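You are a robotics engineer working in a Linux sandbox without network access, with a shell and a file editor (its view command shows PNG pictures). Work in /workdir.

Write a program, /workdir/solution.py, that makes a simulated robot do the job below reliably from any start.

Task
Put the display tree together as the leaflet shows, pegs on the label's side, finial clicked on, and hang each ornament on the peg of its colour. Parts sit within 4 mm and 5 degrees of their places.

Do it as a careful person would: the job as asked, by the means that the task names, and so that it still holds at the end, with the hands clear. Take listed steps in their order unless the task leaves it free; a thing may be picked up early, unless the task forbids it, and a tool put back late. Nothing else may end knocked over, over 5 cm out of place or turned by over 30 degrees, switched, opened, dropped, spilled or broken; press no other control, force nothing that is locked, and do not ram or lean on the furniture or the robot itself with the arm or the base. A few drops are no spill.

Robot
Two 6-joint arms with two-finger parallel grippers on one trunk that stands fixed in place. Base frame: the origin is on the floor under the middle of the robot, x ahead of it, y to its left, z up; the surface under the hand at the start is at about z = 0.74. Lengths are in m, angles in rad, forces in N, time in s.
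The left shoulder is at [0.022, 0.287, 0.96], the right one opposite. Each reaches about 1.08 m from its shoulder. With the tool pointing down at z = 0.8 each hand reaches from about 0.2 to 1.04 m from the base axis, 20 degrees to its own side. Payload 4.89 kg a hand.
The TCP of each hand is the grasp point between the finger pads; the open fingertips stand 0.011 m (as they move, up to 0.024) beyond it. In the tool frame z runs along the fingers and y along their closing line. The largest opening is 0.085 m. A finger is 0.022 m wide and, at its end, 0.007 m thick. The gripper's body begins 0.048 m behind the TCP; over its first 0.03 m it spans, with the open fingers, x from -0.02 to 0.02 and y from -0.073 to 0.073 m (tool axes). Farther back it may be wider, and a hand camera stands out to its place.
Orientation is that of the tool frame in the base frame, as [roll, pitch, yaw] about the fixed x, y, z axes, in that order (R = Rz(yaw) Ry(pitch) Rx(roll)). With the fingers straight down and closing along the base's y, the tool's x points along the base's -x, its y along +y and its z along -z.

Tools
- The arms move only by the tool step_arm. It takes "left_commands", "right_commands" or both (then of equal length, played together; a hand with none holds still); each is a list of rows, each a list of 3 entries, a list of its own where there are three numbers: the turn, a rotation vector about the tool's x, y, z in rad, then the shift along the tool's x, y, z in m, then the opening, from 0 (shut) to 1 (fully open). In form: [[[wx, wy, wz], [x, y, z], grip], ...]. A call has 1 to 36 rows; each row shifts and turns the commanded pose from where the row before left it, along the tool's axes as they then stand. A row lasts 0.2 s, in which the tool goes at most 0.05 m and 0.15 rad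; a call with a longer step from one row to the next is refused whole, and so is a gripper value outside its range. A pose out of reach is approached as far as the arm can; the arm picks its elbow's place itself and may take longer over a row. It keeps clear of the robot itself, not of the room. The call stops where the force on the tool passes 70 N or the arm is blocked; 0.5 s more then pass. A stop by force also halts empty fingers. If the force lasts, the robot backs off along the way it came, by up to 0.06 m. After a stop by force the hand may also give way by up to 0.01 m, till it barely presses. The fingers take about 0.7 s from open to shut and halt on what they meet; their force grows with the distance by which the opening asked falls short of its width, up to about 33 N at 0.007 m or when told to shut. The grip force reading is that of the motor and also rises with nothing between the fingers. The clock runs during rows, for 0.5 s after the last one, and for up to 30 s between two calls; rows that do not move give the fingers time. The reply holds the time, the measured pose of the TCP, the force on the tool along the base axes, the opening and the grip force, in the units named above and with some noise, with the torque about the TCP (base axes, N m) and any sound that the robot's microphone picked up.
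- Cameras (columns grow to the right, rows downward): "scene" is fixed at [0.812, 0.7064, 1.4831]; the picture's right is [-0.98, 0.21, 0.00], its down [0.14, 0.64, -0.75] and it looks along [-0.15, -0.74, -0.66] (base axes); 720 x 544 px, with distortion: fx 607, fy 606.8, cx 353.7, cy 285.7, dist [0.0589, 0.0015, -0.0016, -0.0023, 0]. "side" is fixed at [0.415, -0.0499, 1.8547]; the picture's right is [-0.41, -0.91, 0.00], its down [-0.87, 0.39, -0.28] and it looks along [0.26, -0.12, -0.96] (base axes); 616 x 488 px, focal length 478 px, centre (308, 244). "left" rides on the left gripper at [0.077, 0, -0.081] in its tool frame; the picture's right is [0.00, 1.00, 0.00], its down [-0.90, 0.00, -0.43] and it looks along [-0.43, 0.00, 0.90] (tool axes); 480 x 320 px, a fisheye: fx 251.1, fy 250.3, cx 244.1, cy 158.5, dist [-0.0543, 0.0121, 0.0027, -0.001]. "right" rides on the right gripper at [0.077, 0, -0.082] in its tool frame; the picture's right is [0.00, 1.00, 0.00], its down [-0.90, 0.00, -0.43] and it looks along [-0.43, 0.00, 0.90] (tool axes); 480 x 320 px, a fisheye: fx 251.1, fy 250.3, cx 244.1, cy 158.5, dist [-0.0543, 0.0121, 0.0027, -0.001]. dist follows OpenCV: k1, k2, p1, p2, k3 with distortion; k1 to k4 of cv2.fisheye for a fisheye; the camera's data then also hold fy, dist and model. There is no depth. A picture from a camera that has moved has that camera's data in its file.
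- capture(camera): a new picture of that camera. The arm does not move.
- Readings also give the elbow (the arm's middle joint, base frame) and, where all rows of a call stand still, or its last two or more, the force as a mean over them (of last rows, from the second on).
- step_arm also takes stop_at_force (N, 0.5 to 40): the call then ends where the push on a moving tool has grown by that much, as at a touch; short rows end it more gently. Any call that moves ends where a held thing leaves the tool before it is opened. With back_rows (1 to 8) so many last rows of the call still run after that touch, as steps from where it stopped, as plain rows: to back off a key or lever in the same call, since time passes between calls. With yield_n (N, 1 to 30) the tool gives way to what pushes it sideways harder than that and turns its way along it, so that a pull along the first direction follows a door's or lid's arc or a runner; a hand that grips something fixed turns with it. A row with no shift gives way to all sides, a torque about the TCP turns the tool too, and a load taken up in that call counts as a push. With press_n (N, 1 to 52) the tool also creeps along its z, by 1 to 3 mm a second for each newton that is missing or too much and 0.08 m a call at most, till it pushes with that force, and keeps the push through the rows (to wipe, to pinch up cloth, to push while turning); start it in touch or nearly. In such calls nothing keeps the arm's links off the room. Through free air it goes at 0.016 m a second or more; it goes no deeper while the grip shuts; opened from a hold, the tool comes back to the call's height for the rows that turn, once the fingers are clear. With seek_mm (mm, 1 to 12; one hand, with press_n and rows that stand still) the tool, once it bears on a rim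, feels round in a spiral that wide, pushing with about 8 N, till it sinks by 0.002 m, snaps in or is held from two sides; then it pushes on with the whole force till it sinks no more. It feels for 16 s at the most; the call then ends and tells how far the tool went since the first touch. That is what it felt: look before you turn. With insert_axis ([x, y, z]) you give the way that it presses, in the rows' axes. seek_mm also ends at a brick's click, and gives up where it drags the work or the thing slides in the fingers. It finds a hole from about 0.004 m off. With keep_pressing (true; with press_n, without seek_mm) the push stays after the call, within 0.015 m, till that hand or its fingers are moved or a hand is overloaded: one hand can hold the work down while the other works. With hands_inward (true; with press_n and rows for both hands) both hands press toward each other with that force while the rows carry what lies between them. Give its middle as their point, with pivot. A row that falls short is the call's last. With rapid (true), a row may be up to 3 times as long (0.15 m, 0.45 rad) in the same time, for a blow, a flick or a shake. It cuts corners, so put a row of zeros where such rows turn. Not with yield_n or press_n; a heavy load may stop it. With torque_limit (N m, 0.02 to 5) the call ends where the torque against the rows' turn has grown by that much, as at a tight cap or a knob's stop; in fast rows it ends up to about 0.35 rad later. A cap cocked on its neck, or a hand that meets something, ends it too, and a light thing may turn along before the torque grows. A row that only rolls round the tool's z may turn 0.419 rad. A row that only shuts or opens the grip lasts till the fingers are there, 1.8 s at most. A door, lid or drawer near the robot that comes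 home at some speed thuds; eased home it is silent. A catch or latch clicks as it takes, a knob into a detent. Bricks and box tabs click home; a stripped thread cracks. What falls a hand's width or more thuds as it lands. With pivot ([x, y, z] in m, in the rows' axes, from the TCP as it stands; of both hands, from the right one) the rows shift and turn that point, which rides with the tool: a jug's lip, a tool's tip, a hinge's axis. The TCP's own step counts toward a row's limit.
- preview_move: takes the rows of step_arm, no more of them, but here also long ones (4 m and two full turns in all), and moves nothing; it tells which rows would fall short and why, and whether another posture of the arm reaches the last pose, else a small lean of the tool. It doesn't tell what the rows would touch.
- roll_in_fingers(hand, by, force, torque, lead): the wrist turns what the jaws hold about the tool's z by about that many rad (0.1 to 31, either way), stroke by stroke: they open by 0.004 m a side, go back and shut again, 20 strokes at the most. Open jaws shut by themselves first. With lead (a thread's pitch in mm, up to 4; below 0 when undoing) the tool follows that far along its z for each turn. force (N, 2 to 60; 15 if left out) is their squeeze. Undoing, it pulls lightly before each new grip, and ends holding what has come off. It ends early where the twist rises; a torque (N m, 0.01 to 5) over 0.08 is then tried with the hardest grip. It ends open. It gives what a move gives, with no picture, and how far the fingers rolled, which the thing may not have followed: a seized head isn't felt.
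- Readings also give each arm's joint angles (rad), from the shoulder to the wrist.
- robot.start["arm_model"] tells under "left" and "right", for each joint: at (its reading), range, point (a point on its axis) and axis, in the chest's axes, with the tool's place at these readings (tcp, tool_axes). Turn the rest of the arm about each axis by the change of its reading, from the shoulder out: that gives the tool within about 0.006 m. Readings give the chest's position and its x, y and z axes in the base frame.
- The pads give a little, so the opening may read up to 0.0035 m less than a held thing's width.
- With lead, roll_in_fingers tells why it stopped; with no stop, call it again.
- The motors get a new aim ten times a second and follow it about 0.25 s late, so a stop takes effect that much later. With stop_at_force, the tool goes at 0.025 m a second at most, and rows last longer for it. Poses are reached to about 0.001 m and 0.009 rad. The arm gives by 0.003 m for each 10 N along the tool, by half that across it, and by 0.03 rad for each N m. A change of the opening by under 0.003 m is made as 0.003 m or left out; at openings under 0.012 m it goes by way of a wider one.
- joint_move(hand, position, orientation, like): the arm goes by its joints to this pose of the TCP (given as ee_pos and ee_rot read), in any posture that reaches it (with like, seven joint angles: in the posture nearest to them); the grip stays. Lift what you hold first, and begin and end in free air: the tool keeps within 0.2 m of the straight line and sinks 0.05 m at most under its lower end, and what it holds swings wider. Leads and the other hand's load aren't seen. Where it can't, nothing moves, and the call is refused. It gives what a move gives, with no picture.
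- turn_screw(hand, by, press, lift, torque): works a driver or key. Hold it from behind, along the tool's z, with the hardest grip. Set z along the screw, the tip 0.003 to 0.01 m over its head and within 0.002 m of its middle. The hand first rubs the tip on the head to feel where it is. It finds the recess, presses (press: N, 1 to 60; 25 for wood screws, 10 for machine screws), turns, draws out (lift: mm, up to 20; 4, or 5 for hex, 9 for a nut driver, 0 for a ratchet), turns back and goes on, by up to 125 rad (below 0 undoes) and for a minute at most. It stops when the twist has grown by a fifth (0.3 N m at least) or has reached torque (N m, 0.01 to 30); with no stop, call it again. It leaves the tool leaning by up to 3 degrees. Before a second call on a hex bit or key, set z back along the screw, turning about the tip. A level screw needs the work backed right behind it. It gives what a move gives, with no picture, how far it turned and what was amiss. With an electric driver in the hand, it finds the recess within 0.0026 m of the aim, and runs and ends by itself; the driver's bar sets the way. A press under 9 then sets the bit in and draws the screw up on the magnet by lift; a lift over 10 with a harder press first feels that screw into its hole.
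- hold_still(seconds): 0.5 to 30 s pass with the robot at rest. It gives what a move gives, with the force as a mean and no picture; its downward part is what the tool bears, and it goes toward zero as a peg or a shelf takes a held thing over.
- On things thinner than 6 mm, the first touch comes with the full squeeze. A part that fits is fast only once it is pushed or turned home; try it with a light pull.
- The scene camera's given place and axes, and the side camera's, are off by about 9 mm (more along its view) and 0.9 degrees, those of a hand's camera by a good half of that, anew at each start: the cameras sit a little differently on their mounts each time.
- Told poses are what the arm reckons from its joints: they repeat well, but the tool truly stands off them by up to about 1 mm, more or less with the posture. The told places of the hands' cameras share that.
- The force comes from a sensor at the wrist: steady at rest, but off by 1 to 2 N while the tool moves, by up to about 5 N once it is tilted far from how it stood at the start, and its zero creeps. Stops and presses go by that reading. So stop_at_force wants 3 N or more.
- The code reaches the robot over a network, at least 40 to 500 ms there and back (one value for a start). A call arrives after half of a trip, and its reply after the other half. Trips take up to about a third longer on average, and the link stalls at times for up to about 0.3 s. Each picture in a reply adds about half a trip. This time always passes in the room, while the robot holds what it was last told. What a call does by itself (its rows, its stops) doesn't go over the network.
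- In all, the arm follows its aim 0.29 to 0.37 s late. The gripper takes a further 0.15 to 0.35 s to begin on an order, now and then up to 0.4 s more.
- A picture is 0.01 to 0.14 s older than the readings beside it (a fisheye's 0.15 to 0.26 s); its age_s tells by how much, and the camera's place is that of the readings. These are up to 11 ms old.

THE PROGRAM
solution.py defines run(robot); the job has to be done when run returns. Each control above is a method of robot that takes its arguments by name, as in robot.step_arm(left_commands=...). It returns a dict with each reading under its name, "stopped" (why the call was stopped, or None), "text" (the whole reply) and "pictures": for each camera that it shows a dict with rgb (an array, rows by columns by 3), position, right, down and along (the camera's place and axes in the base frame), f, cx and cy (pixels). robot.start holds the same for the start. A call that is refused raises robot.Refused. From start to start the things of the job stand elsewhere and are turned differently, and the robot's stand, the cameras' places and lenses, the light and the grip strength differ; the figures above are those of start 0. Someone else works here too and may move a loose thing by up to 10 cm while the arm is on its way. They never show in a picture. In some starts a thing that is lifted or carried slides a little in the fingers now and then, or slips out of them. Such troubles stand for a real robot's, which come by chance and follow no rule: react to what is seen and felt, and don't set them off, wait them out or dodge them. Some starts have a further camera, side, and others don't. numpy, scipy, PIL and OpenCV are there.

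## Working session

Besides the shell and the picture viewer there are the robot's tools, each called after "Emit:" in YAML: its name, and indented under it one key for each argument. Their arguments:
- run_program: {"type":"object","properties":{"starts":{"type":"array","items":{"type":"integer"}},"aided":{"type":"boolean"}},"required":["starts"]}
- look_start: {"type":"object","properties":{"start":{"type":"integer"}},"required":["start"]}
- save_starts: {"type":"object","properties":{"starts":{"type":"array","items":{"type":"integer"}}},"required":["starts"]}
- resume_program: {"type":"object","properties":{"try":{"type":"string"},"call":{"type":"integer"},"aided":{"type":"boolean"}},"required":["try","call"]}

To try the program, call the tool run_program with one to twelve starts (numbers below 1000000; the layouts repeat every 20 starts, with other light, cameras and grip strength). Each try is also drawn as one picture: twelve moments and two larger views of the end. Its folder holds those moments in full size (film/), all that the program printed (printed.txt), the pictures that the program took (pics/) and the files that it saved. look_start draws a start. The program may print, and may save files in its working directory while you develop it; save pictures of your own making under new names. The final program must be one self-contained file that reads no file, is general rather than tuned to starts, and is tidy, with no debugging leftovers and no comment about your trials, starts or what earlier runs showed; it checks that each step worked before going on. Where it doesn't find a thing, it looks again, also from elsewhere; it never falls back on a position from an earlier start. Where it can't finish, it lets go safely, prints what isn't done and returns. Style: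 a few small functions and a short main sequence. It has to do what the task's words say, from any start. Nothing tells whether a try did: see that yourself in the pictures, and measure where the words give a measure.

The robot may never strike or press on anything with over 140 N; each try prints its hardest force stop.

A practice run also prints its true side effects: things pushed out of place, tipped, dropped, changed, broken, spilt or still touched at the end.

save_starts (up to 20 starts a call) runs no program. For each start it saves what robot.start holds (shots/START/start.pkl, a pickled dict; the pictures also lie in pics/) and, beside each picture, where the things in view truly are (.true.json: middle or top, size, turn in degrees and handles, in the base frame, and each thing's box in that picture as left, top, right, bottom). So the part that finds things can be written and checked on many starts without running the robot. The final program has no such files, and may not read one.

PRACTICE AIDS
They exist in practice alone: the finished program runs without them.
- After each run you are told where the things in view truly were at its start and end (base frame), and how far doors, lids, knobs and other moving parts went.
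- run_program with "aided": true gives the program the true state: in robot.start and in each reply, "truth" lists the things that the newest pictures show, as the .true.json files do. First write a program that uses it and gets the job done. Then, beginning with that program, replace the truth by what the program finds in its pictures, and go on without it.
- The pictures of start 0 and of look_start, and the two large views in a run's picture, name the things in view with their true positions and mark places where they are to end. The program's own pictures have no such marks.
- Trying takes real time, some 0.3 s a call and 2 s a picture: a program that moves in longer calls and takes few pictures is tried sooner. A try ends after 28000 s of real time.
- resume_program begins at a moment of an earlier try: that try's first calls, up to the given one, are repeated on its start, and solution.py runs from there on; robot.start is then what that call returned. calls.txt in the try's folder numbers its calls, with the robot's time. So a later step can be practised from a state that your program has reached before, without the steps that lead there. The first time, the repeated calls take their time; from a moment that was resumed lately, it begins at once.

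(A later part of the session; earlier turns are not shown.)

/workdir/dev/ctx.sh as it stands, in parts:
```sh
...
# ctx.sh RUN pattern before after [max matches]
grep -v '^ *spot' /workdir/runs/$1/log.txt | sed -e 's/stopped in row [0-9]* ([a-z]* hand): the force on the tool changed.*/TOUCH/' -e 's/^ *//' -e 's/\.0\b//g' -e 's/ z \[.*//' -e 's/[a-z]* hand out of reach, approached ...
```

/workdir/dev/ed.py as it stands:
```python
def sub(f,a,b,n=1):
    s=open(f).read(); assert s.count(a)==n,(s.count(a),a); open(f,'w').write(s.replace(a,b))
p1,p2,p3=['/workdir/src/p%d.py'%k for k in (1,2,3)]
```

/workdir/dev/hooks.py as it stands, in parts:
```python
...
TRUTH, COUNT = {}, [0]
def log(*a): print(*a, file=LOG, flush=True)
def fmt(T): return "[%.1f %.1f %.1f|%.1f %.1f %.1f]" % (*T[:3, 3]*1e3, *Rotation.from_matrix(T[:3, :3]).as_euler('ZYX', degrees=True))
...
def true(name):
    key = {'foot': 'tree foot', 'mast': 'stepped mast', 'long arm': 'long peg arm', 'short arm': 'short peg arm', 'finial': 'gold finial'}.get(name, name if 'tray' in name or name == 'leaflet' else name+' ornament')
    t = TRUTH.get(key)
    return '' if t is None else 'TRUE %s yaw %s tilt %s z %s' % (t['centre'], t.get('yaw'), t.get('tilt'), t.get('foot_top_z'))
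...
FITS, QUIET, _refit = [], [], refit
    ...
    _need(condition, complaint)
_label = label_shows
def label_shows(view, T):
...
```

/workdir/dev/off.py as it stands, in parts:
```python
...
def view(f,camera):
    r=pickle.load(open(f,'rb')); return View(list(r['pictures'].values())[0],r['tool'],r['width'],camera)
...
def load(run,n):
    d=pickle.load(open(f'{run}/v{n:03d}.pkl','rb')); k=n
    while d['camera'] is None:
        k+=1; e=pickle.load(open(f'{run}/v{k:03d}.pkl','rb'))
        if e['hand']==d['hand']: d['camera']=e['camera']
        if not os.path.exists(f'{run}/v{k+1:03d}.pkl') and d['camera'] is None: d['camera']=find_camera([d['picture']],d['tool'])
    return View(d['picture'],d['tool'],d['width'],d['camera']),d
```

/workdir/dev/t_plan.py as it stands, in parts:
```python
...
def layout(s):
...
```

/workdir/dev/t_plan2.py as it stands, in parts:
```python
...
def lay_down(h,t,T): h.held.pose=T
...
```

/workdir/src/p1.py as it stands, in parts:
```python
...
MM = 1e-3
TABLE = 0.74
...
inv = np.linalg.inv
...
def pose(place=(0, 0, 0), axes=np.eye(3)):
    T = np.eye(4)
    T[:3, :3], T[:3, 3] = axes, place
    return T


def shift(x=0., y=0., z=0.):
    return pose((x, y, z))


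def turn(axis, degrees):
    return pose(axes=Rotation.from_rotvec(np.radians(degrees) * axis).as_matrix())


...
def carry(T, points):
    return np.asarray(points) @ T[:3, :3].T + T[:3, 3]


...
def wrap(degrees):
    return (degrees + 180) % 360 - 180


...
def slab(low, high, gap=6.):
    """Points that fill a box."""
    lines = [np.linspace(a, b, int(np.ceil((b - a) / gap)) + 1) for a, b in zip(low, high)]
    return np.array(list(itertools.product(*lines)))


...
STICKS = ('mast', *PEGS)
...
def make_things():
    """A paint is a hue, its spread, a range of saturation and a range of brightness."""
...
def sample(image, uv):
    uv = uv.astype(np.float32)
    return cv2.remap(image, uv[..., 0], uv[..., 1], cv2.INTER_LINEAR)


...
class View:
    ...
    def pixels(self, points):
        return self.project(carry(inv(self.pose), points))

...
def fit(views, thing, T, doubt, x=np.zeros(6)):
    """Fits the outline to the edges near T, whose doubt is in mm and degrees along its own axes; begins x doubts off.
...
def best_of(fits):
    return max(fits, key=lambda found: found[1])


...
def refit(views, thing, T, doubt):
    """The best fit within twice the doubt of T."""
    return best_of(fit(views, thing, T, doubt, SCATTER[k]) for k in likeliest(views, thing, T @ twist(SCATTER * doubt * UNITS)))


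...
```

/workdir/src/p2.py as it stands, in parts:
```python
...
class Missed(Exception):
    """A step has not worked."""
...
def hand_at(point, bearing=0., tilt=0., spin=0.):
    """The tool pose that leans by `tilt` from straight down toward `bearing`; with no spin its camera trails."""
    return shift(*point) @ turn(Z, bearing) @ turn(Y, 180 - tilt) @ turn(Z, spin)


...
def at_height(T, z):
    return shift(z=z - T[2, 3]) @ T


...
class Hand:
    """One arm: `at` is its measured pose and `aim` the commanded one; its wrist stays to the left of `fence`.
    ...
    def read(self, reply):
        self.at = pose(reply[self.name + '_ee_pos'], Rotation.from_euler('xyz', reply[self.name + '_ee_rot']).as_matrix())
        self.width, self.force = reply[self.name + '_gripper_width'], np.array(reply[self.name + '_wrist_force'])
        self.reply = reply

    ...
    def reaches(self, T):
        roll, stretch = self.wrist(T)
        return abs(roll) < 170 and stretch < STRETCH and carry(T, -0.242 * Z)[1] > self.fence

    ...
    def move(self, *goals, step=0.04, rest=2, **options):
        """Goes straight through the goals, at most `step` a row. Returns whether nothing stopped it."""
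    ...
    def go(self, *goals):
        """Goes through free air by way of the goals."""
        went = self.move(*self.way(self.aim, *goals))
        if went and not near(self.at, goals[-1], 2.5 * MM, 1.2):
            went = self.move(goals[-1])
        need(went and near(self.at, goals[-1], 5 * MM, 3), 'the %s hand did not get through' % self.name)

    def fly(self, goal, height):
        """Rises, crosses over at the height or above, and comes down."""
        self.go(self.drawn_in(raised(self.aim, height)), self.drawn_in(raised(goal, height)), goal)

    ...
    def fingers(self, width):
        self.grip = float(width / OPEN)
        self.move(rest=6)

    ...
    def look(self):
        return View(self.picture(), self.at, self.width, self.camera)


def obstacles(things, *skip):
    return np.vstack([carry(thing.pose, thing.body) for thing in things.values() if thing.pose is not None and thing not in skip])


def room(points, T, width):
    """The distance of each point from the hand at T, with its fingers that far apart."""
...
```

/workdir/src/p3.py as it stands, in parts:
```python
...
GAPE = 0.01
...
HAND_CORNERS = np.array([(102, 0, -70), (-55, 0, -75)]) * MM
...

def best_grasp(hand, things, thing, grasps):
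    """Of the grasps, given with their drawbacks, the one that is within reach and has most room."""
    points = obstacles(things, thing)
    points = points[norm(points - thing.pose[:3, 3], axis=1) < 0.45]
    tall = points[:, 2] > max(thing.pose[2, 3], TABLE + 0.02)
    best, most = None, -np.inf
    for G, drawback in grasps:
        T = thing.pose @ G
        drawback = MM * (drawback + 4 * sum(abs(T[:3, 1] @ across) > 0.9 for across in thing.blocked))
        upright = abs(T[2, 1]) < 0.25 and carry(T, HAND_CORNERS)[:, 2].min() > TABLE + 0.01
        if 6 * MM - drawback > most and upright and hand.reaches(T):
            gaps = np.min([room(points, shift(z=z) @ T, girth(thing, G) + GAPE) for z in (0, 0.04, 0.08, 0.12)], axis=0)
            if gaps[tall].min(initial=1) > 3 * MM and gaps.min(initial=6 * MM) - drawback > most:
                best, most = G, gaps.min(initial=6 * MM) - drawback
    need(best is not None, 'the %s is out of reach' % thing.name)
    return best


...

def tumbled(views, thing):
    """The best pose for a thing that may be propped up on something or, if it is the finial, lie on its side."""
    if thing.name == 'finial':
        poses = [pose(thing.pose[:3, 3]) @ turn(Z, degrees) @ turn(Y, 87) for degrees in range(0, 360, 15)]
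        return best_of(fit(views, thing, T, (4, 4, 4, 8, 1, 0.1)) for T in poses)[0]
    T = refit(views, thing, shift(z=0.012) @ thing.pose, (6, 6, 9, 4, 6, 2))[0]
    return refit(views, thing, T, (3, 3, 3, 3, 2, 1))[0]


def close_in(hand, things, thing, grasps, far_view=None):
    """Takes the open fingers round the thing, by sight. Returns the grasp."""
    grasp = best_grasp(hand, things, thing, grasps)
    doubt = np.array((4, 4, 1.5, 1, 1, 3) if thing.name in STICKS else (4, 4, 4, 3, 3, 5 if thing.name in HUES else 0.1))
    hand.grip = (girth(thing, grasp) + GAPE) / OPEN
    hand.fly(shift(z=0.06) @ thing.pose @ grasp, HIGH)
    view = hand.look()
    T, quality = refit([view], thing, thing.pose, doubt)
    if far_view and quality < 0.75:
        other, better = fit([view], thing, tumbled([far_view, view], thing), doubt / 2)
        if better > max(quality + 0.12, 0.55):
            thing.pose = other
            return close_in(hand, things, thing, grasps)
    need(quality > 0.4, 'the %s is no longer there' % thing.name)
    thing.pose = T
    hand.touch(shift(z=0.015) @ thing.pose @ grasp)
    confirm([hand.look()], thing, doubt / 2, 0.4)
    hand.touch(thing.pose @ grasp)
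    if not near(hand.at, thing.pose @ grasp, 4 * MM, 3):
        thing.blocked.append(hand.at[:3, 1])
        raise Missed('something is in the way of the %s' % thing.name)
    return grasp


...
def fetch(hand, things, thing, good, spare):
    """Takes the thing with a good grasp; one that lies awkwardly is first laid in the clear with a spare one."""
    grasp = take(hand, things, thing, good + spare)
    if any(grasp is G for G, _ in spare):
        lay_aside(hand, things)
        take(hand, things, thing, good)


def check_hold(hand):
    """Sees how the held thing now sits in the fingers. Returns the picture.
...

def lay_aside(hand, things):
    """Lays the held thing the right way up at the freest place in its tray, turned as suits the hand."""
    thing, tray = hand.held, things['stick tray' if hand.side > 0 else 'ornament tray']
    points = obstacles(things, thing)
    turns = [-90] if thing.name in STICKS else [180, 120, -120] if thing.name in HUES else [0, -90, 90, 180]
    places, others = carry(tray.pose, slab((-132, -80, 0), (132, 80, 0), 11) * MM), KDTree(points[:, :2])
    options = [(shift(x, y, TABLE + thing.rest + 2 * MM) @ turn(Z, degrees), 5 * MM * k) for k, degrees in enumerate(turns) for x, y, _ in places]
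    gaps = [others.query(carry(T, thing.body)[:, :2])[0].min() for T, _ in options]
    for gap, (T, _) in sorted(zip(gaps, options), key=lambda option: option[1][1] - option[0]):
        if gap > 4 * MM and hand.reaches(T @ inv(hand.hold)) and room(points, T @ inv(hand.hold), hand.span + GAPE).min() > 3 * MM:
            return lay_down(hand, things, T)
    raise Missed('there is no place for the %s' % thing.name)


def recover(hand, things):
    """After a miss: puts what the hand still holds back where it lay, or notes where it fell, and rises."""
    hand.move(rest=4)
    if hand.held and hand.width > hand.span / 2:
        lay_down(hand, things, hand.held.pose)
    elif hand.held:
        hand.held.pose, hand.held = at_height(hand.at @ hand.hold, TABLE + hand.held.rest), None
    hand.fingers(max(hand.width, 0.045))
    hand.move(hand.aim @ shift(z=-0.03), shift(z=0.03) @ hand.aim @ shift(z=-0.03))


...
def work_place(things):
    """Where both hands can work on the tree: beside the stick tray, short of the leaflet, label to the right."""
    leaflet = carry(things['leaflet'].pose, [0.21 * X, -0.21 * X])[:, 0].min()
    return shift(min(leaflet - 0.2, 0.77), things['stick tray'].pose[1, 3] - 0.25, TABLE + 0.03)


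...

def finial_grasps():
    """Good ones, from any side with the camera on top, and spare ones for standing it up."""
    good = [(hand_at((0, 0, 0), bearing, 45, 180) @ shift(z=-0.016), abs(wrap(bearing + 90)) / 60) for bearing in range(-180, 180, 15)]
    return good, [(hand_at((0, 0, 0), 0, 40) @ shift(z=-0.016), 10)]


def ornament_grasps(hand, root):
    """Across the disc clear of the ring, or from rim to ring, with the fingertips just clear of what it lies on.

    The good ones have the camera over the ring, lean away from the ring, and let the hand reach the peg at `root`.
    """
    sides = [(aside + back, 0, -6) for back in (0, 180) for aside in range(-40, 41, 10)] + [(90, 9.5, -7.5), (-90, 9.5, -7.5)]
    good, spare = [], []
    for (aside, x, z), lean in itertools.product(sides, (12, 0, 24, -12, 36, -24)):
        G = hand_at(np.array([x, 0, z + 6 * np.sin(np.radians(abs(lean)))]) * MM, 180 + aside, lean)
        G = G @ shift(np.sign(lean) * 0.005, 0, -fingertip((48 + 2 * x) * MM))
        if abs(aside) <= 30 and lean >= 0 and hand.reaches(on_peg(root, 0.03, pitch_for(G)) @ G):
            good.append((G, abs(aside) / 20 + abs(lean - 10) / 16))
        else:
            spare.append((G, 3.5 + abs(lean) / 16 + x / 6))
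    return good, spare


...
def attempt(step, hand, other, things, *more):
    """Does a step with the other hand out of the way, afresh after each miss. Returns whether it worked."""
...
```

View /workdir/view/a.png

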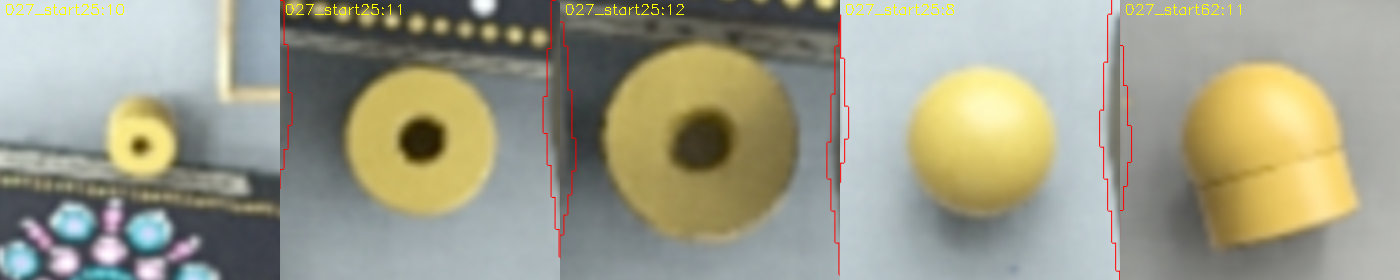

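```bash
cd /workdir && cat > /tmp/e2.py <<'E'
exec(open('/workdir/dev/ed.py').read())
sub(p3,'''def best_grasp(''','''def handy(hand, T):
    """Whether the hand reaches T with its fingers closing level and its camera and body clear of the table."""
    return abs(T[2, 1]) < 0.25 and carry(T, HAND_CORNERS)[:, 2].min() > TABLE + 0.01 and hand.reaches(T)


def best_grasp(''')
sub(p3,'''        upright = abs(T[2, 1]) < 0.25 and carry(T, HAND_CORNERS)[:, 2].min() > TABLE + 0.01
        if 6 * MM - drawback > most and upright and hand.reaches(T):''','''        if 6 * MM - drawback > most and handy(hand, T):''')
s=open(p3).read()
a,b=s.index('def tumbled('),s.index('def close_in')
s=s[:a]+'''def socket_shows(view, T):
    """Whether the finial at T has a dark spot on top."""
    light = sample(view.lab, view.pixels(carry(T, slab((-8, -8, 14), (8, 8, 14), 1) * MM))[None])[0, :, 0]
    return np.percentile(light, 6) < 0.55 * np.median(light)


def tumbled(views, thing, T, quality):
    """A better pose than T, if any, for a thing that is propped up or a finial that lies on its head or side."""
    if thing.name == 'finial' and socket_shows(views[-1], T):
        return T @ turn(X, 180) @ shift(z=3 * MM)
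    if quality > 0.75:
        return None
    if thing.name == 'finial':
        poses = [pose(T[:3, 3]) @ turn(Z, degrees) @ turn(Y, 87) for degrees in range(0, 360, 15)]
        T = best_of(fit(views, thing, P, (4, 4, 4, 8, 1, 0.1)) for P in poses)[0]
    else:
        T = refit(views, thing, shift(z=0.012) @ thing.pose, (6, 6, 9, 4, 6, 2))[0]
        T = refit(views, thing, T, (3, 3, 3, 3, 2, 1))[0]
    T, better = fit(views[-1:], thing, T, (2, 2, 1, 0.5, 0.5, 0.5))
    return T if better > max(quality + 0.12, 0.55) else None


'''+s[b:]
open(p3,'w').write(s)
sub(p3,'''    if far_view and quality < 0.75:
        other, better = fit([view], thing, tumbled([far_view, view], thing), doubt / 2)
        if better > max(quality + 0.12, 0.55):
            thing.pose = other
            return close_in(hand, things, thing, grasps)
''','''    other = far_view and tumbled([far_view, view], thing, T, quality)
    if other is not None:
        thing.pose = other
        return close_in(hand, things, thing, grasps)
''')
s=open(p3).read()
a,b=s.index('def lay_aside'),s.index('def recover')
s=s[:a]+'''def ways_to_lie(hand):
    """The turns, with their drawbacks, that let the held thing be taken well; the finial may have to lie down before it can stand."""
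    if hand.held.name != 'finial':
        return [(turn(Z, degrees), 5 * k) for k, degrees in enumerate([-90] if hand.held.name in STICKS else [180, 120, -120])]
    across = np.degrees(np.arctan2(hand.hold[1, 1], hand.hold[1, 0]))
    return [(turn(Z, -90 * k), 5 * k) for k in range(4)] + [(turn(X, -87) @ turn(Z, degrees - across), 99) for degrees in (0, 180)]


def lay_aside(hand, things):
    """Lays the held thing at the freest place in its tray where the hand has room."""
    thing, tray = hand.held, things['stick tray' if hand.side > 0 else 'ornament tray']
    points = obstacles(things, thing)
    others, options = KDTree(points[:, :2]), []
    for place, (R, drawback) in itertools.product(slab((-132, -80, 0), (132, 80, 0), 11) * MM, ways_to_lie(hand)):
        T = at_height(pose(carry(tray.pose, place)), TABLE + thing.rest + 2 * MM) @ R
        gap = others.query(carry(T, thing.body)[:, :2])[0].min()
        options += [(drawback * MM - gap, T)] * int(gap > 4 * MM)
    for _, T in sorted(options, key=lambda option: option[0]):
        if handy(hand, T @ inv(hand.hold)) and room(points, T @ inv(hand.hold), hand.span + GAPE).min() > 3 * MM:
            return lay_down(hand, things, T)
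    raise Missed('there is no place for the %s' % thing.name)


'''+s[b:]
a,b=s.index('def finial_grasps'),s.index('def ornament_grasps')
s=s[:a]+'''def finial_grasps():
    """Good ones, from any side with the camera on top, and spare ones for when it lies on its side or head."""
    def grasp(bearing, tilt, spin):
        return hand_at((0, 0, 0), bearing, tilt, spin) @ shift(z=-0.016)
    leans = ((40, 0), (87, 0), (87, 180), (130, 0))
    return ([(grasp(bearing, 45, 180), abs(wrap(bearing + 90)) / 60) for bearing in range(-180, 180, 15)],
            [(grasp(bearing, tilt, spin), 5 + tilt / 8) for bearing in range(0, 360, 90) for tilt, spin in leans])


'''+s[b:]
open(p3,'w').write(s)
E
python3 /tmp/e2.py && cat > dev/t_sock.py <<'E'
exec(open('/workdir/dev/t_plan.py').read().split('def job')[0])
R=[]
for run in sorted(glob.glob('/workdir/runs/02[23457]_*')):
    F=pickle.load(open(run+'/fits.pkl','rb'))
    for n,name,T,P,q,d in F:
        if name=='finial' and tuple(d)[:5]==(4,4,4,3,3) and q>.3:
            v,dd=load(run,n); light = sample(v.lab, v.pixels(carry(P, slab((-8, -8, 14), (8, 8, 14), 1) * MM))[None])[0, :, 0]
            R.append((round(float(np.percentile(light,6)/np.median(light)),2),dd['truth'].get('gold finial',{}).get('tilt'),round(float(q),2)))
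print(sorted(R,key=lambda r:r[0])[:22],len(R))
# plans
exec(open('/workdir/dev/t_plan2.py').read().split('def pick')[0].split('\n',1)[1])
for s in (2,5,9):
  for where in ((0,.12,.08),(1,.68,-.09),(1,.85,.05)):
    out=[]
    for R0 in [turn(X,180)]+[turn(Z,h)@turn(Y,87) for h in range(0,360,45)]:
        th=layout(s); L=Hand(Rb,'left'); f=th['finial']; th['foot'].pose=work_place(th) if not where[0] else th['foot'].pose
        f.pose=(pose(carry(th['stick tray'].pose,[where[1],where[2],.01])) if not where[0] else shift(where[1],where[2],.7545))@R0; good,spare=finial_grasps(); n=''
        try:
            for k in range(4):
                G=best_grasp(L,th,f,good+spare)
                if any(G is g for g,_ in good): n+='G' if f.pose[2,2]>.9 else 'g!'; break
                L.held,L.hold,L.span=f,inv(G),.028; lay_aside(L,th); n+='U' if f.pose[2,2]>.9 else 'S'
                f.pose=pose(f.pose[:3,3])@(np.eye(4) if f.pose[2,2]>.9 else turn(Z,90)@turn(Y,87))
        except Missed as e: n+='x'
        out.append(n)
    print(s,where,out)
E
python3 dev/t_sock.py
```

```text
[(0.05, 180, 0.69), (0.07, 180, 0.99), (0.07, 180, 0.88), (0.07, 180, 0.96), (0.09, 180, 0.95), (0.61, 0, 0.98), (0.62, 0, 0.99), (0.62, 0, 1.0), (0.63, 87, 0.64), (0.63, 87, 0.61), (0.65, 0, 0.84), (0.65, 87, 0.6), (0.65, 87, 0.65), (0.66, 0, 0.99), (0.66, 0, 0.99), (0.66, 0, 0.99), (0.66, 0, 0.98), (0.66, 87, 0.61), (0.67, 0, 1.0), (0.68, 0, 0.99), (0.68, 0, 1.0), (0.69, 0, 0.99)] 94
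2 (0, 0.12, 0.08) ['Sg!', 'SUG', 'SUG', 'UG', 'SUG', 'SUG', 'g!', 'UG', 'SUG']
2 (1, 0.68, -0.09) ['Sg!', 'SUG', 'SUG', 'x', 'g!', 'g!', 'g!', 'x', 'x']
2 (1, 0.85, 0.05) ['Sg!', 'x', 'x', 'g!', 'x', 'x', 'x', 'SUG', 'x']
5 (0, 0.12, 0.08) ['Sg!', 'SUG', 'SUG', 'UG', 'SUG', 'SUG', 'UG', 'SUG', 'SUG']
5 (1, 0.68, -0.09) ['Sg!', 'SUG', 'UG', 'UG', 'g!', 'g!', 'g!', 'SUG', 'SUG']
5 (1, 0.85, 0.05) ['x', 'SUG', 'x', 'x', 'UG', 'SUG', 'x', 'x', 'SUG']
9 (0, 0.12, 0.08) ['Sg!', 'SUG', 'SUG', 'UG', 'SUG', 'SUG', 'UG', 'UG', 'SUG']
9 (1, 0.68, -0.09) ['Sg!', 'SUG', 'x', 'x', 'UG', 'g!', 'x', 'x', 'x']
9 (1, 0.85, 0.05) ['Sg!', 'SUG', 'SUG', 'g!', 'g!', 'g!', 'UG', 'SUG', 'SUG']
```

```bash
cd /workdir && sed -i 's/np.percentile(light, 6) < 0.55 \* np.median(light)/np.percentile(light, 6) < 0.35 * np.median(light)/' src/p3.py && python3 - <<'E'
exec(open('/workdir/dev/ed.py').read())
sub('/workdir/dev/hooks.py','''_label = label_shows''','''_tumbled = tumbled
def tumbled(views, thing, T, q):
    QUIET.append(1); P = _tumbled(views, thing, T, q); QUIET.pop()
    if P is not None: log('      TUMBLED', thing.name, fmt(P), np.round(P[:3, 2], 2), true(thing.name))
    return P
_label = label_shows''')
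E
cat > dev/only_finial.py <<'E'


def run(robot):
    left, right, things = Hand(robot, 'left'), Hand(robot, 'right'), make_things()
    attempt(survey, right, left, things); attempt(survey, left, right, things)
    f = things['finial']; rng = np.random.default_rng(int(robot.start['pictures']['left']['rgb'].sum()))
    def step(hand, things, f):
        fetch(hand, things, f, *finial_grasps())
        x, y = things['stick tray'].pose[:2, 3]
        hand.fly(hand_at((x + .07, y - .1, .80), -90, 45, 180), .85); v = check_hold(hand)
        t = TRUTH['gold finial']; print('held: tilt', t['tilt'], 'off', np.round((hand.at @ hand.hold)[:3, 3] - t['centre'], 3))
        R = rng.choice([0, 60, 90, 110]); T = hand.aim @ turn(Y, 0)
        hand.go(hand_at((x + .07, y - .1, .79 + rng.uniform(0, .1)), -90 + rng.uniform(-40, 40), 45 - R * .6, 180))
        hand.fingers(hand.width + .008); hand.move(rest=5); f.pose = at_height(pose((hand.at @ hand.hold)[:3, 3]), .759); hand.held = None
        hand.move(shift(z=.04) @ hand.aim); hand.look(); print('landed', TRUTH.get('gold finial'))
    for k in range(5): print(attempt(step, left, right, things, f))
E
./build.sh src/p1.py src/p2.py src/p3.py dev/hooks.py dev/only_finial.py
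```

```text
1289 solution.py
```

Emit:
run_program:
  starts: [21,28,36]
  aided: true

```text
start 21: the program ran to its end; ended at 196 s after 94 calls; force stops 0; side effects: none; picture: runs/028_start21/film.png
truly, at the start (base frame, m): tree foot middle [0.846, 0.052, 0.755], turned -96.0 degrees; stepped mast middle [0.7, 0.253, 0.755], turned -90.0 degrees; red ornament middle [0.546, -0.387, 0.749], turned -86.0 degrees; orange ornament middle [0.749, -0.198, 0.744], turned -5.0 degrees; yellow ornament middle [0.539, -0.307, 0.749], turned -82.0 degrees; green ornament middle [0.63, -0.227, 0.749], turned 136.0 degrees; long peg arm middle [0.617, 0.225, 0.753], turned -90.0 degrees; blue ornament middle [0.533, -0.228, 0.749], turned -87.0 degrees; purple ornament middle [0.552, -0.466, 0.749], turned -82.0 degrees; pink ornament middle [0.766, -0.403, 0.744], turned -105.0 degrees; short peg arm middle [0.543, 0.225, 0.753], turned -90.0 degrees; gold finial middle [0.7, 0.095, 0.761], turned 90.0 degrees; ornament tray middle [0.595, -0.343, 0.744], turned -86.0 degrees; stick tray middle [0.62, 0.225, 0.744], turned -90.0 degrees; leaflet middle [1.035, -0.338, 0.873], turned -100.0 degrees; yellow fabric paint middle [0.61, 0.45, 0.779], turned -60.0 degrees
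truly, at the end (base frame, m): tree foot middle [0.846, 0.052, 0.755], turned -96.0 degrees; stepped mast middle [0.7, 0.253, 0.755], turned -89.0 degrees; red ornament middle [0.546, -0.387, 0.749], turned -86.0 degrees; orange ornament middle [0.749, -0.198, 0.744], turned -5.0 degrees; yellow ornament middle [0.539, -0.307, 0.749], turned -82.0 degrees; green ornament middle [0.63, -0.227, 0.749], turned 136.0 degrees; long peg arm middle [0.617, 0.225, 0.753], turned -90.0 degrees; blue ornament middle [0.533, -0.228, 0.749], turned -87.0 degrees; purple ornament middle [0.552, -0.466, 0.749], turned -82.0 degrees; pink ornament middle [0.766, -0.403, 0.744], turned -105.0 degrees; short peg arm middle [0.543, 0.225, 0.753], turned -90.0 degrees; gold finial middle [0.666, 0.11, 0.759], turned 21.0 degrees; stick tray middle [0.62, 0.225, 0.744], turned -90.0 degrees; yellow fabric paint middle [0.61, 0.45, 0.779], turned -60.0 degrees; pink fabric paint middle [0.61, 0.515, 0.779], turned -75.0 degrees; folded blue t-shirt middle [0.785, 0.515, 0.771], turned -89.0 degrees
held: tilt 1 off [ 0.    -0.001  0.001]
landed {'name': 'gold finial', 'centre': [0.68, 0.113, 0.761], 'size': [0.029, 0.029, 0.031], 'yaw': 98.0, 'tilt': 0, 'foot_top_z': [0.745, 0.776]}
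True
held: tilt 3 off [-0.    -0.001  0.   ]
landed {'name': 'gold finial', 'centre': [0.686, 0.133, 0.761], 'size': [0.029, 0.029, 0.031], 'yaw': 147.0, 'tilt': 0, 'foot_top_z': [0.745, 0.776]}
True
held: tilt 0 off [-0.    -0.001  0.   ]
landed {'name': 'gold finial', 'centre': [0.691, 0.116, 0.761], 'size': [0.029, 0.029, 0.031], 'yaw': 158.0, 'tilt': 0, 'foot_top_z': [0.745, 0.776]}
True
held: tilt 0 off [-0.    -0.001 -0.   ]
landed {'name': 'gold finial', 'centre': [0.687, 0.132, 0.761], 'size': [0.029, 0.029, 0.031], 'yaw': 178.0, 'tilt': 0, 'foot_top_z': [0.745, 0.776]}
True
held: tilt 1 off [-0.    -0.001  0.001]
landed {'name': 'gold finial', 'centre': [0.666, 0.11, 0.759], 'size': [0.029, 0.029, 0.031], 'yaw': 21.0, 'tilt': 87, 'foot_top_z': [0.739, 0.779]}
True

start 28: the program ran to its end; ended at 940 s after 370 calls; force stops 0; side effects: none; picture: runs/028_start28/film.png
truly, at the start (base frame, m): tree foot middle [0.784, -0.123, 0.755], turned 2.0 degrees; stepped mast middle [0.668, 0.167, 0.755], turned -90.0 degrees; red ornament middle [0.56, -0.43, 0.749], turned -96.0 degrees; orange ornament middle [0.642, -0.467, 0.749], turned 91.0 degrees; yellow ornament middle [0.568, -0.35, 0.749], turned -92.0 degrees; green ornament middle [0.668, -0.321, 0.749], turned -98.0 degrees; long peg arm middle [0.585, 0.139, 0.753], turned -90.0 degrees; blue ornament middle [0.576, -0.271, 0.749], turned -97.0 degrees; purple ornament middle [0.552, -0.509, 0.749], turned -92.0 degrees; pink ornament middle [0.744, -0.47, 0.748], turned 114.0 degrees; short peg arm middle [0.511, 0.14, 0.753], turned -90.0 degrees; gold finial middle [0.668, 0.009, 0.761], turned 90.0 degrees; stick tray middle [0.588, 0.139, 0.744], turned -90.0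 degrees; ornament tray middle [0.616, -0.395, 0.744], turned -96.0 degrees; yellow fabric paint middle [0.61, 0.4, 0.779], turned -60.0 degrees
truly, at the end (base frame, m): tree foot middle [0.784, -0.123, 0.755], turned 2.0 degrees; stepped mast middle [0.669, 0.168, 0.755], turned -85.0 degrees; red ornament middle [0.56, -0.43, 0.749], turned -96.0 degrees; orange ornament middle [0.642, -0.467, 0.749], turned 91.0 degrees; yellow ornament middle [0.568, -0.35, 0.749], turned -92.0 degrees; green ornament middle [0.668, -0.321, 0.749], turned -98.0 degrees; long peg arm middle [0.585, 0.139, 0.753], turned -90.0 degrees; blue ornament middle [0.576, -0.271, 0.749], turned -97.0 degrees; purple ornament middle [0.552, -0.509, 0.749], turned -92.0 degrees; pink ornament middle [0.744, -0.47, 0.748], turned 114.0 degrees; short peg arm middle [0.511, 0.14, 0.753], turned -90.0 degrees; gold finial middle [0.665, 0.045, 0.759], turned 21.0 degrees; stick tray middle [0.588, 0.139, 0.744], turned -90.0 degrees; yellow fabric paint middle [0.61, 0.4, 0.779], turned -60.0 degrees; pink fabric paint middle [0.61, 0.465, 0.779], turned -75.0 degrees; folded blue t-shirt middle [0.785, 0.466, 0.771], turned -89.0 degrees
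held: tilt 0 off [ 0.    -0.001  0.001]
landed {'name': 'gold finial', 'centre': [0.671, 0.022, 0.759], 'size': [0.029, 0.029, 0.031], 'yaw': 100.0, 'tilt': 107, 'foot_top_z': [0.735, 0.783]}
True
Trying again: the finial is out of reach
Trying again: the finial is out of reach
Trying again: the finial is out of reach
Trying again: the finial is out of reach
Trying again: the finial is out of reach
Trying again: the finial is out of reach
False
Trying again: the finial is out of reach
Trying again: the finial is out of reach
Trying again: the finial is out of reach
held: tilt 0 off [-0.001 -0.001  0.001]
landed {'name': 'gold finial', 'centre': [0.649, 0.057, 0.761], 'size': [0.029, 0.029, 0.031], 'yaw': -56.0, 'tilt': 0, 'foot_top_z': [0.745, 0.776]}
True
held: tilt 0 off [-0.    -0.001  0.001]
landed {'name': 'gold finial', 'centre': [0.636, 0.015, 0.759], 'size': [0.029, 0.029, 0.031], 'yaw': 113.0, 'tilt': 153, 'foot_top_z': [0.738, 0.781]}
True
Trying again: the finial is no longer there
Trying again: the finial is no longer there
Trying again: the finial is out of reach
held: tilt 0 off [ 0.    -0.001  0.   ]
landed {'name': 'gold finial', 'centre': [0.665, 0.045, 0.759], 'size': [0.029, 0.029, 0.031], 'yaw': 21.0, 'tilt': 87, 'foot_top_z': [0.739, 0.78]}
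True

start 36: the program ran to its end; ended at 203 s after 151 calls; force stops 0; side effects: none; picture: runs/028_start36/film.png
truly, at the start (base frame, m): tree foot middle [0.936, -0.048, 0.755], turned -30.0 degrees; stepped mast middle [0.85, 0.253, 0.755], turned -90.0 degrees; red ornament middle [0.693, -0.378, 0.749], turned -93.0 degrees; orange ornament middle [0.792, -0.343, 0.749], turned -96.0 degrees; yellow ornament middle [0.697, -0.297, 0.749], turned -89.0 degrees; green ornament middle [0.82, -0.244, 0.749], turned 46.0 degrees; long peg arm middle [0.767, 0.225, 0.753], turned -90.0 degrees; blue ornament middle [0.701, -0.218, 0.749], turned -94.0 degrees; purple ornament middle [0.689, -0.457, 0.749], turned -89.0 degrees; pink ornament middle [0.777, -0.46, 0.749], turned -81.0 degrees; short peg arm middle [0.693, 0.225, 0.753], turned -90.0 degrees; gold finial middle [0.85, 0.095, 0.761], turned 90.0 degrees; stick tray middle [0.77, 0.225, 0.744], turned -90.0 degrees; ornament tray middle [0.747, -0.34, 0.744], turned -93.0 degrees; yellow fabric paint middle [0.76, 0.45, 0.779], turned -60.0 degrees; pink fabric paint middle [0.76, 0.515, 0.779], turned -75.0 degrees
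truly, at the end (base frame, m): tree foot middle [0.936, -0.048, 0.755], turned -30.0 degrees; stepped mast middle [0.85, 0.253, 0.755], turned -90.0 degrees; red ornament middle [0.693, -0.378, 0.749], turned -93.0 degrees; orange ornament middle [0.792, -0.343, 0.749], turned -96.0 degrees; yellow ornament middle [0.697, -0.297, 0.749], turned -89.0 degrees; green ornament middle [0.82, -0.244, 0.749], turned 46.0 degrees; long peg arm middle [0.767, 0.225, 0.753], turned -90.0 degrees; blue ornament middle [0.701, -0.218, 0.749], turned -94.0 degrees; purple ornament middle [0.689, -0.457, 0.749], turned -89.0 degrees; pink ornament middle [0.777, -0.46, 0.749], turned -81.0 degrees; short peg arm middle [0.693, 0.225, 0.753], turned -90.0 degrees; gold finial middle [0.812, 0.123, 0.759], turned 176.0 degrees; stick tray middle [0.77, 0.225, 0.744], turned -90.0 degrees; yellow fabric paint middle [0.76, 0.45, 0.779], turned -60.0 degrees
held: tilt 0 off [-0.    -0.     0.001]
landed {'name': 'gold finial', 'centre': [0.812, 0.123, 0.759], 'size': [0.029, 0.029, 0.031], 'yaw': 176.0, 'tilt': 87, 'foot_top_z': [0.742, 0.776]}
True
Trying again: the finial is out of reach
Trying again: the finial is out of reach
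Trying again: the finial is out of reach
Trying again: the finial is out of reach
Trying again: the finial is out of reach
Trying again: the finial is out of reach
False
Trying again: the finial is out of reach
Trying again: the finial is out of reach
Trying again: the finial is out of reach
Trying again: the finial is out of reach
Trying again: the finial is out of reach
Trying again: the finial is out of reach
False
Trying again: the finial is out of reach
Trying again: the finial is out of reach
Trying again: the finial is out of reach
Trying again: the finial is out of reach
Trying again: the finial is out of reach
Trying again: the finial is out of reach
False
Trying again: the finial is out of reach
Trying again: the finial is out of reach
Trying again: the finial is out of reach
Trying again: the finial is out of reach
Trying again: the finial is out of reach
Trying again: the finial is out of reach
False
```

```bash
cd /workdir && cat > dev/only_finial.py <<'E'


_click, DONE = click_finial, [0]
def click_finial(hand, things, f):
    rng = np.random.default_rng(int(hand.robot.start['pictures']['left']['rgb'].sum()) + DONE[0])
    def step(hand, things, f):
        fetch(hand, things, f, *finial_grasps())
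        x, y = things['stick tray'].pose[:2, 3]
        hand.fly(hand_at((x + .05, y - .08, .80), -90, 45, 180), .85); v = check_hold(hand)
        t = TRUTH['gold finial']; print('held: tilt', t['tilt'], 'off', np.round((hand.at @ hand.hold)[:3, 3] - t['centre'], 3))
        hand.go(hand_at((x + .05, y - .08, .80 + rng.uniform(0, .08)), -90 + rng.uniform(-60, 40), rng.uniform(-35, 0), 180))
        hand.fingers(hand.width + .008); hand.move(rest=5); f.pose = at_height(pose((hand.at @ hand.hold)[:3, 3]), .759); hand.held = None
        hand.move(shift(z=.04) @ hand.aim); hand.look(); t = TRUTH.get('gold finial', {}); print('landed', t.get('centre'), t.get('yaw'), t.get('tilt'))
    while DONE[0] < 4:
        DONE[0] += 1
        if not attempt(step, hand, hand.other, things, f): DONE[0] = 9
    _click(hand, things, f)
_attempt2 = attempt
def attempt(step, hand, other, things, *more):
    hand.other = other
    return _attempt2(step, hand, other, things, *more)
E
./build.sh src/p1.py src/p2.py src/p3.py dev/hooks.py dev/only_finial.py
```

```text
1294 solution.py
```

Emit:
run_program:
  starts: [43,47,52,58]
  aided: true

```text
start 43: the program ran to its end; ended at 1328 s after 531 calls; force stops 0; side effects: none; picture: runs/029_start43/film.png
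truly, at the start (base frame, m): tree foot middle [0.866, -0.091, 0.755], turned 81.0 degrees; stepped mast middle [0.75, 0.254, 0.755], turned -90.0 degrees; red ornament middle [0.574, -0.377, 0.749], turned -90.0 degrees; orange ornament middle [0.807, -0.403, 0.744], turned 161.0 degrees; yellow ornament middle [0.574, -0.297, 0.749], turned -86.0 degrees; green ornament middle [0.679, -0.247, 0.749], turned 97.0 degrees; long peg arm middle [0.666, 0.225, 0.753], turned -90.0 degrees; blue ornament middle [0.574, -0.218, 0.749], turned -91.0 degrees; purple ornament middle [0.574, -0.457, 0.749], turned -86.0 degrees; pink ornament middle [0.695, -0.448, 0.749], turned -178.0 degrees; short peg arm middle [0.592, 0.225, 0.753], turned -90.0 degrees; gold finial middle [0.731, -0.062, 0.756], turned -27.0 degrees; ornament tray middle [0.626, -0.338, 0.744], turned -90.0 degrees; stick tray middle [0.67, 0.225, 0.744], turned -90.0 degrees
truly, at the end (base frame, m): tree foot middle [0.775, -0.025, 0.755], turned 1.0 degrees; stepped mast middle [0.774, -0.025, 0.86], turned 1.0 degrees; red ornament middle [0.646, -0.054, 0.834], turned 4.0 degrees; orange ornament middle [0.732, -0.053, 0.834], turned 9.0 degrees; yellow ornament middle [0.818, -0.052, 0.834], turned 2.0 degrees; green ornament middle [0.904, -0.052, 0.834], turned 1.0 degrees; long peg arm middle [0.774, -0.04, 0.861], turned 1.0 degrees; blue ornament middle [0.688, -0.054, 0.923], turned -5.0 degrees; purple ornament middle [0.775, -0.052, 0.923], turned 3.0 degrees; pink ornament middle [0.861, -0.051, 0.923], turned 2.0 degrees; short peg arm middle [0.774, -0.041, 0.951], turned 1.0 degrees; gold finial middle [0.774, -0.025, 0.976], turned -113.0 degrees; fabric paint caddy middle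 [0.575, 0.52, 0.753], turned -90.0 degrees
held: tilt 0 off [-0.    -0.001  0.001]
landed [0.72, 0.143, 0.759] 14.0 87
Trying again: the finial is no longer there
Trying again: the finial is no longer there
Trying again: the finial is no longer there
Trying again: the finial is no longer there
held: tilt 5 off [-0.001 -0.     0.   ]
landed [0.72, 0.149, 0.759] -1.0 87
Trying again: the finial is no longer there
held: tilt 1 off [-0.    -0.001 -0.001]
landed [0.717, 0.146, 0.759] -63.0 87
held: tilt 1 off [ 0.    -0.001  0.   ]
landed [0.658, 0.102, 0.761] -112.0 0
The tree is done.

start 47: the program ran to its end; ended at 1730 s after 619 calls; force stops 0; side effects: none; picture: runs/029_start47/film.png
truly, at the start (base frame, m): tree foot middle [0.817, -0.075, 0.755], turned 0.0 degrees; stepped mast middle [0.7, 0.204, 0.755], turned -90.0 degrees; red ornament middle [0.555, -0.438, 0.749], turned -88.0 degrees; orange ornament middle [0.766, -0.26, 0.744], turned -106.0 degrees; yellow ornament middle [0.552, -0.358, 0.749], turned -84.0 degrees; green ornament middle [0.766, -0.384, 0.744], turned -45.0 degrees; long peg arm middle [0.616, 0.175, 0.753], turned -90.0 degrees; blue ornament middle [0.549, -0.278, 0.749], turned -89.0 degrees; purple ornament middle [0.558, -0.517, 0.749], turned -84.0 degrees; pink ornament middle [0.66, -0.359, 0.749], turned -4.0 degrees; short peg arm middle [0.542, 0.175, 0.753], turned -90.0 degrees; gold finial middle [0.667, -0.03, 0.756], turned 120.0 degrees; stick tray middle [0.62, 0.175, 0.744], turned -90.0 degrees; ornament tray middle [0.606, -0.396, 0.744], turned -88.0 degrees; yellow fabric paint middle [0.61, 0.4, 0.779], turned -60.0 degrees; pink fabric paint middle [0.61, 0.465, 0.779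], turned -75.0 degrees
truly, at the end (base frame, m): tree foot middle [0.659, -0.079, 0.755], turned -1.0 degrees; stepped mast middle [0.659, -0.082, 0.86], turned 179.0 degrees; red ornament middle [0.53, -0.107, 0.833], turned 10.0 degrees; orange ornament middle [0.616, -0.11, 0.833], turned 5.0 degrees; yellow ornament middle [0.702, -0.108, 0.833], turned 1.0 degrees; green ornament middle [0.788, -0.111, 0.833], turned 0.0 degrees; long peg arm middle [0.659, -0.097, 0.861], turned -1.0 degrees; blue ornament middle [0.573, -0.112, 0.923], turned 4.0 degrees; purple ornament middle [0.66, -0.113, 0.923], turned 5.0 degrees; pink ornament middle [0.745, -0.113, 0.923], turned 2.0 degrees; short peg arm middle [0.66, -0.101, 0.951], turned -1.0 degrees; gold finial middle [0.664, 0.045, 0.759], turned -174.0 degrees; fabric paint caddy middle [0.525, 0.47, 0.753], turned -90.0 degrees; yellow fabric paint middle [0.61, 0.4, 0.779], turned -60.0 degrees; pink fabric paint middle [0.61, 0.465, 0.779], turned -75.0 degrees; orange fabric paint middle [0.61, 0.53, 0.779], turned -90.0 degrees
Trying again: the left hand did not get through
held: tilt 0 off [ 0.    -0.002  0.001]
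landed [0.655, 0.095, 0.759] 126.0 87
Trying again: the finial is no longer there
Trying again: the finial is no longer there
held: tilt 3 off [-0.    -0.001  0.   ]
landed [0.667, 0.088, 0.759] -151.0 87
Trying again: the finial is no longer there
held: tilt 1 off [-0.    -0.002  0.   ]
landed [0.649, 0.135, 0.759] 25.0 98
Trying again: the finial has moved in the fingers
held: tilt 19 off [-0.    -0.002 -0.001]
landed [0.661, 0.035, 0.759] -172.0 107
Trying again: the finial has moved in the fingers
Trying again: the finial has moved in the fingers
Trying again: the finial is no longer there
Trying again: the finial does not click
Trying again: the finial is no longer there
Trying again: the finial is no longer there
Not on the tree: finial

start 52: the program ran to its end; ended at 1257 s after 503 calls; force stops 0; side effects: none; picture: runs/029_start52/film.png
truly, at the start (base frame, m): tree foot middle [0.733, -0.077, 0.755], turned 179.0 degrees; stepped mast middle [0.661, 0.232, 0.755], turned -94.0 degrees; red ornament middle [0.492, -0.382, 0.749], turned -96.0 degrees; orange ornament middle [0.593, -0.352, 0.749], turned -99.0 degrees; yellow ornament middle [0.5, -0.301, 0.749], turned -92.0 degrees; green ornament middle [0.618, -0.253, 0.749], turned 143.0 degrees; long peg arm middle [0.576, 0.209, 0.753], turned -93.0 degrees; blue ornament middle [0.508, -0.223, 0.749], turned -97.0 degrees; purple ornament middle [0.484, -0.461, 0.749], turned -92.0 degrees; pink ornament middle [0.709, -0.407, 0.744], turned -163.0 degrees; short peg arm middle [0.502, 0.213, 0.753], turned -93.0 degrees; gold finial middle [0.716, -0.186, 0.756], turned -90.0 degrees; ornament tray middle [0.548, -0.347, 0.744], turned -96.0 degrees; stick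 tray middle [0.58, 0.208, 0.744], turned -93.0 degrees; leaflet middle [0.962, -0.346, 0.873], turned -85.0 degrees; yellow fabric paint middle [0.56, 0.45, 0.779], turned -60.0 degrees
truly, at the end (base frame, m): tree foot middle [0.654, -0.048, 0.755], turned -4.0 degrees; stepped mast middle [0.654, -0.051, 0.86], turned -94.0 degrees; red ornament middle [0.523, -0.069, 0.833], turned 11.0 degrees; orange ornament middle [0.609, -0.075, 0.833], turned -3.0 degrees; yellow ornament middle [0.695, -0.081, 0.833], turned -2.0 degrees; green ornament middle [0.781, -0.086, 0.833], turned -2.0 degrees; long peg arm middle [0.653, -0.066, 0.861], turned -4.0 degrees; blue ornament middle [0.566, -0.077, 0.923], turned -29.0 degrees; purple ornament middle [0.652, -0.08, 0.923], turned 9.0 degrees; pink ornament middle [0.738, -0.085, 0.923], turned 21.0 degrees; short peg arm middle [0.653, -0.069, 0.951], turned -4.0 degrees; gold finial middle [0.655, 0.075, 0.759], turned 32.0 degrees; yellow fabric paint middle [0.56, 0.45, 0.779], turned -60.0 degrees; fabric paint caddy middle [0.475, 0.52, 0.753], turned -90.0 degrees; pink fabric paint middle [0.56, 0.515, 0.779], turned -75.0 degrees; orange fabric paint middle [0.56, 0.58, 0.779], turned -90.0 degrees
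held: tilt 0 off [ 0.    -0.     0.002]
landed [0.616, 0.244, 0.761] -85.0 0
held: tilt 0 off [-0.    -0.001  0.   ]
landed [0.632, 0.054, 0.763] -70.0 12
held: tilt 12 off [-0.    -0.001  0.001]
landed [0.626, 0.141, 0.761] -50.0 0
held: tilt 0 off [-0.    -0.001  0.001]
landed [0.602, 0.031, 0.761] -32.0 40
Trying again: something is in the way of the finial
Trying again: something is in the way of the finial
Trying again: something is in the way of the finial
The tree is done.

start 58: the program ran to its end; ended at 1263 s after 463 calls; force stops 0; side effects: none; picture: runs/029_start58/film.png
truly, at the start (base frame, m): tree foot middle [0.865, -0.1, 0.755], turned -90.0 degrees; stepped mast middle [0.782, 0.195, 0.755], turned -92.0 degrees; red ornament middle [0.65, -0.45, 0.749], turned -89.0 degrees; orange ornament middle [0.865, -0.446, 0.744], turned -152.0 degrees; yellow ornament middle [0.65, -0.37, 0.749], turned -86.0 degrees; green ornament middle [0.862, -0.317, 0.744], turned -164.0 degrees; long peg arm middle [0.698, 0.17, 0.753], turned -92.0 degrees; blue ornament middle [0.649, -0.29, 0.749], turned -91.0 degrees; purple ornament middle [0.651, -0.53, 0.749], turned -86.0 degrees; pink ornament middle [0.748, -0.49, 0.749], turned -93.0 degrees; short peg arm middle [0.624, 0.172, 0.753], turned -92.0 degrees; gold finial middle [0.777, 0.037, 0.761], turned 88.0 degrees; ornament tray middle [0.702, -0.41, 0.744], turned -89.0 degrees; stick tray middle [0.701, 0.17, 0.744], turned -92.0 degrees
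truly, at the end (base frame, m): tree foot middle [0.768, -0.081, 0.755], turned 0.0 degrees; stepped mast middle [0.768, -0.081, 0.86], turned -180.0 degrees; red ornament middle [0.639, -0.108, 0.834], turned 11.0 degrees; orange ornament middle [0.725, -0.106, 0.834], turned 12.0 degrees; yellow ornament middle [0.811, -0.108, 0.834], turned 7.0 degrees; green ornament middle [0.897, -0.109, 0.834], turned 0.0 degrees; long peg arm middle [0.768, -0.096, 0.861], turned 0.0 degrees; blue ornament middle [0.681, -0.111, 0.923], turned -10.0 degrees; purple ornament middle [0.768, -0.108, 0.923], turned 3.0 degrees; pink ornament middle [0.854, -0.108, 0.923], turned 6.0 degrees; short peg arm middle [0.768, -0.097, 0.951], turned 0.0 degrees; gold finial middle [0.768, -0.081, 0.975], turned -135.0 degrees
held: tilt 0 off [0.    0.    0.002]
landed [0.737, 0.036, 0.759] -45.0 107
held: tilt 103 off [-0.     0.001 -0.   ]
landed [0.743, -0.001, 0.762] 15.0 56
Trying again: something is in the way of the finial
held: tilt 57 off [-0.     0.001 -0.001]
landed [0.764, 0.216, 0.761] 0.0 0
held: tilt 0 off [-0.001 -0.001  0.002]
landed [0.71, 0.077, 0.759] -126.0 87
Trying again: the finial is no longer there
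Trying again: the finial is no longer there
Trying again: the finial is no longer there
Trying again: the finial is no longer there
The tree is done.
```

```bash
cd /workdir && tail -42 runs/029_start52/log.txt | grep -v "^ *spot\|hung\|fit v.* foot\|long arm" | head -5 >/dev/null; grep -v '^ *spot' runs/029_start52/log.txt | awk '/== click_finial/{c++} c' | awk '/in the way of the finial/{k++} k>=3' | sed -e 's/stopped in row [0-9]* ([a-z]* hand): the force on the tool changed.*/TOUCH/' -e 's/^ *//' -e 's/\.0\b//g' | head -36 | cut -c1-175
```

```text
(no output)
```

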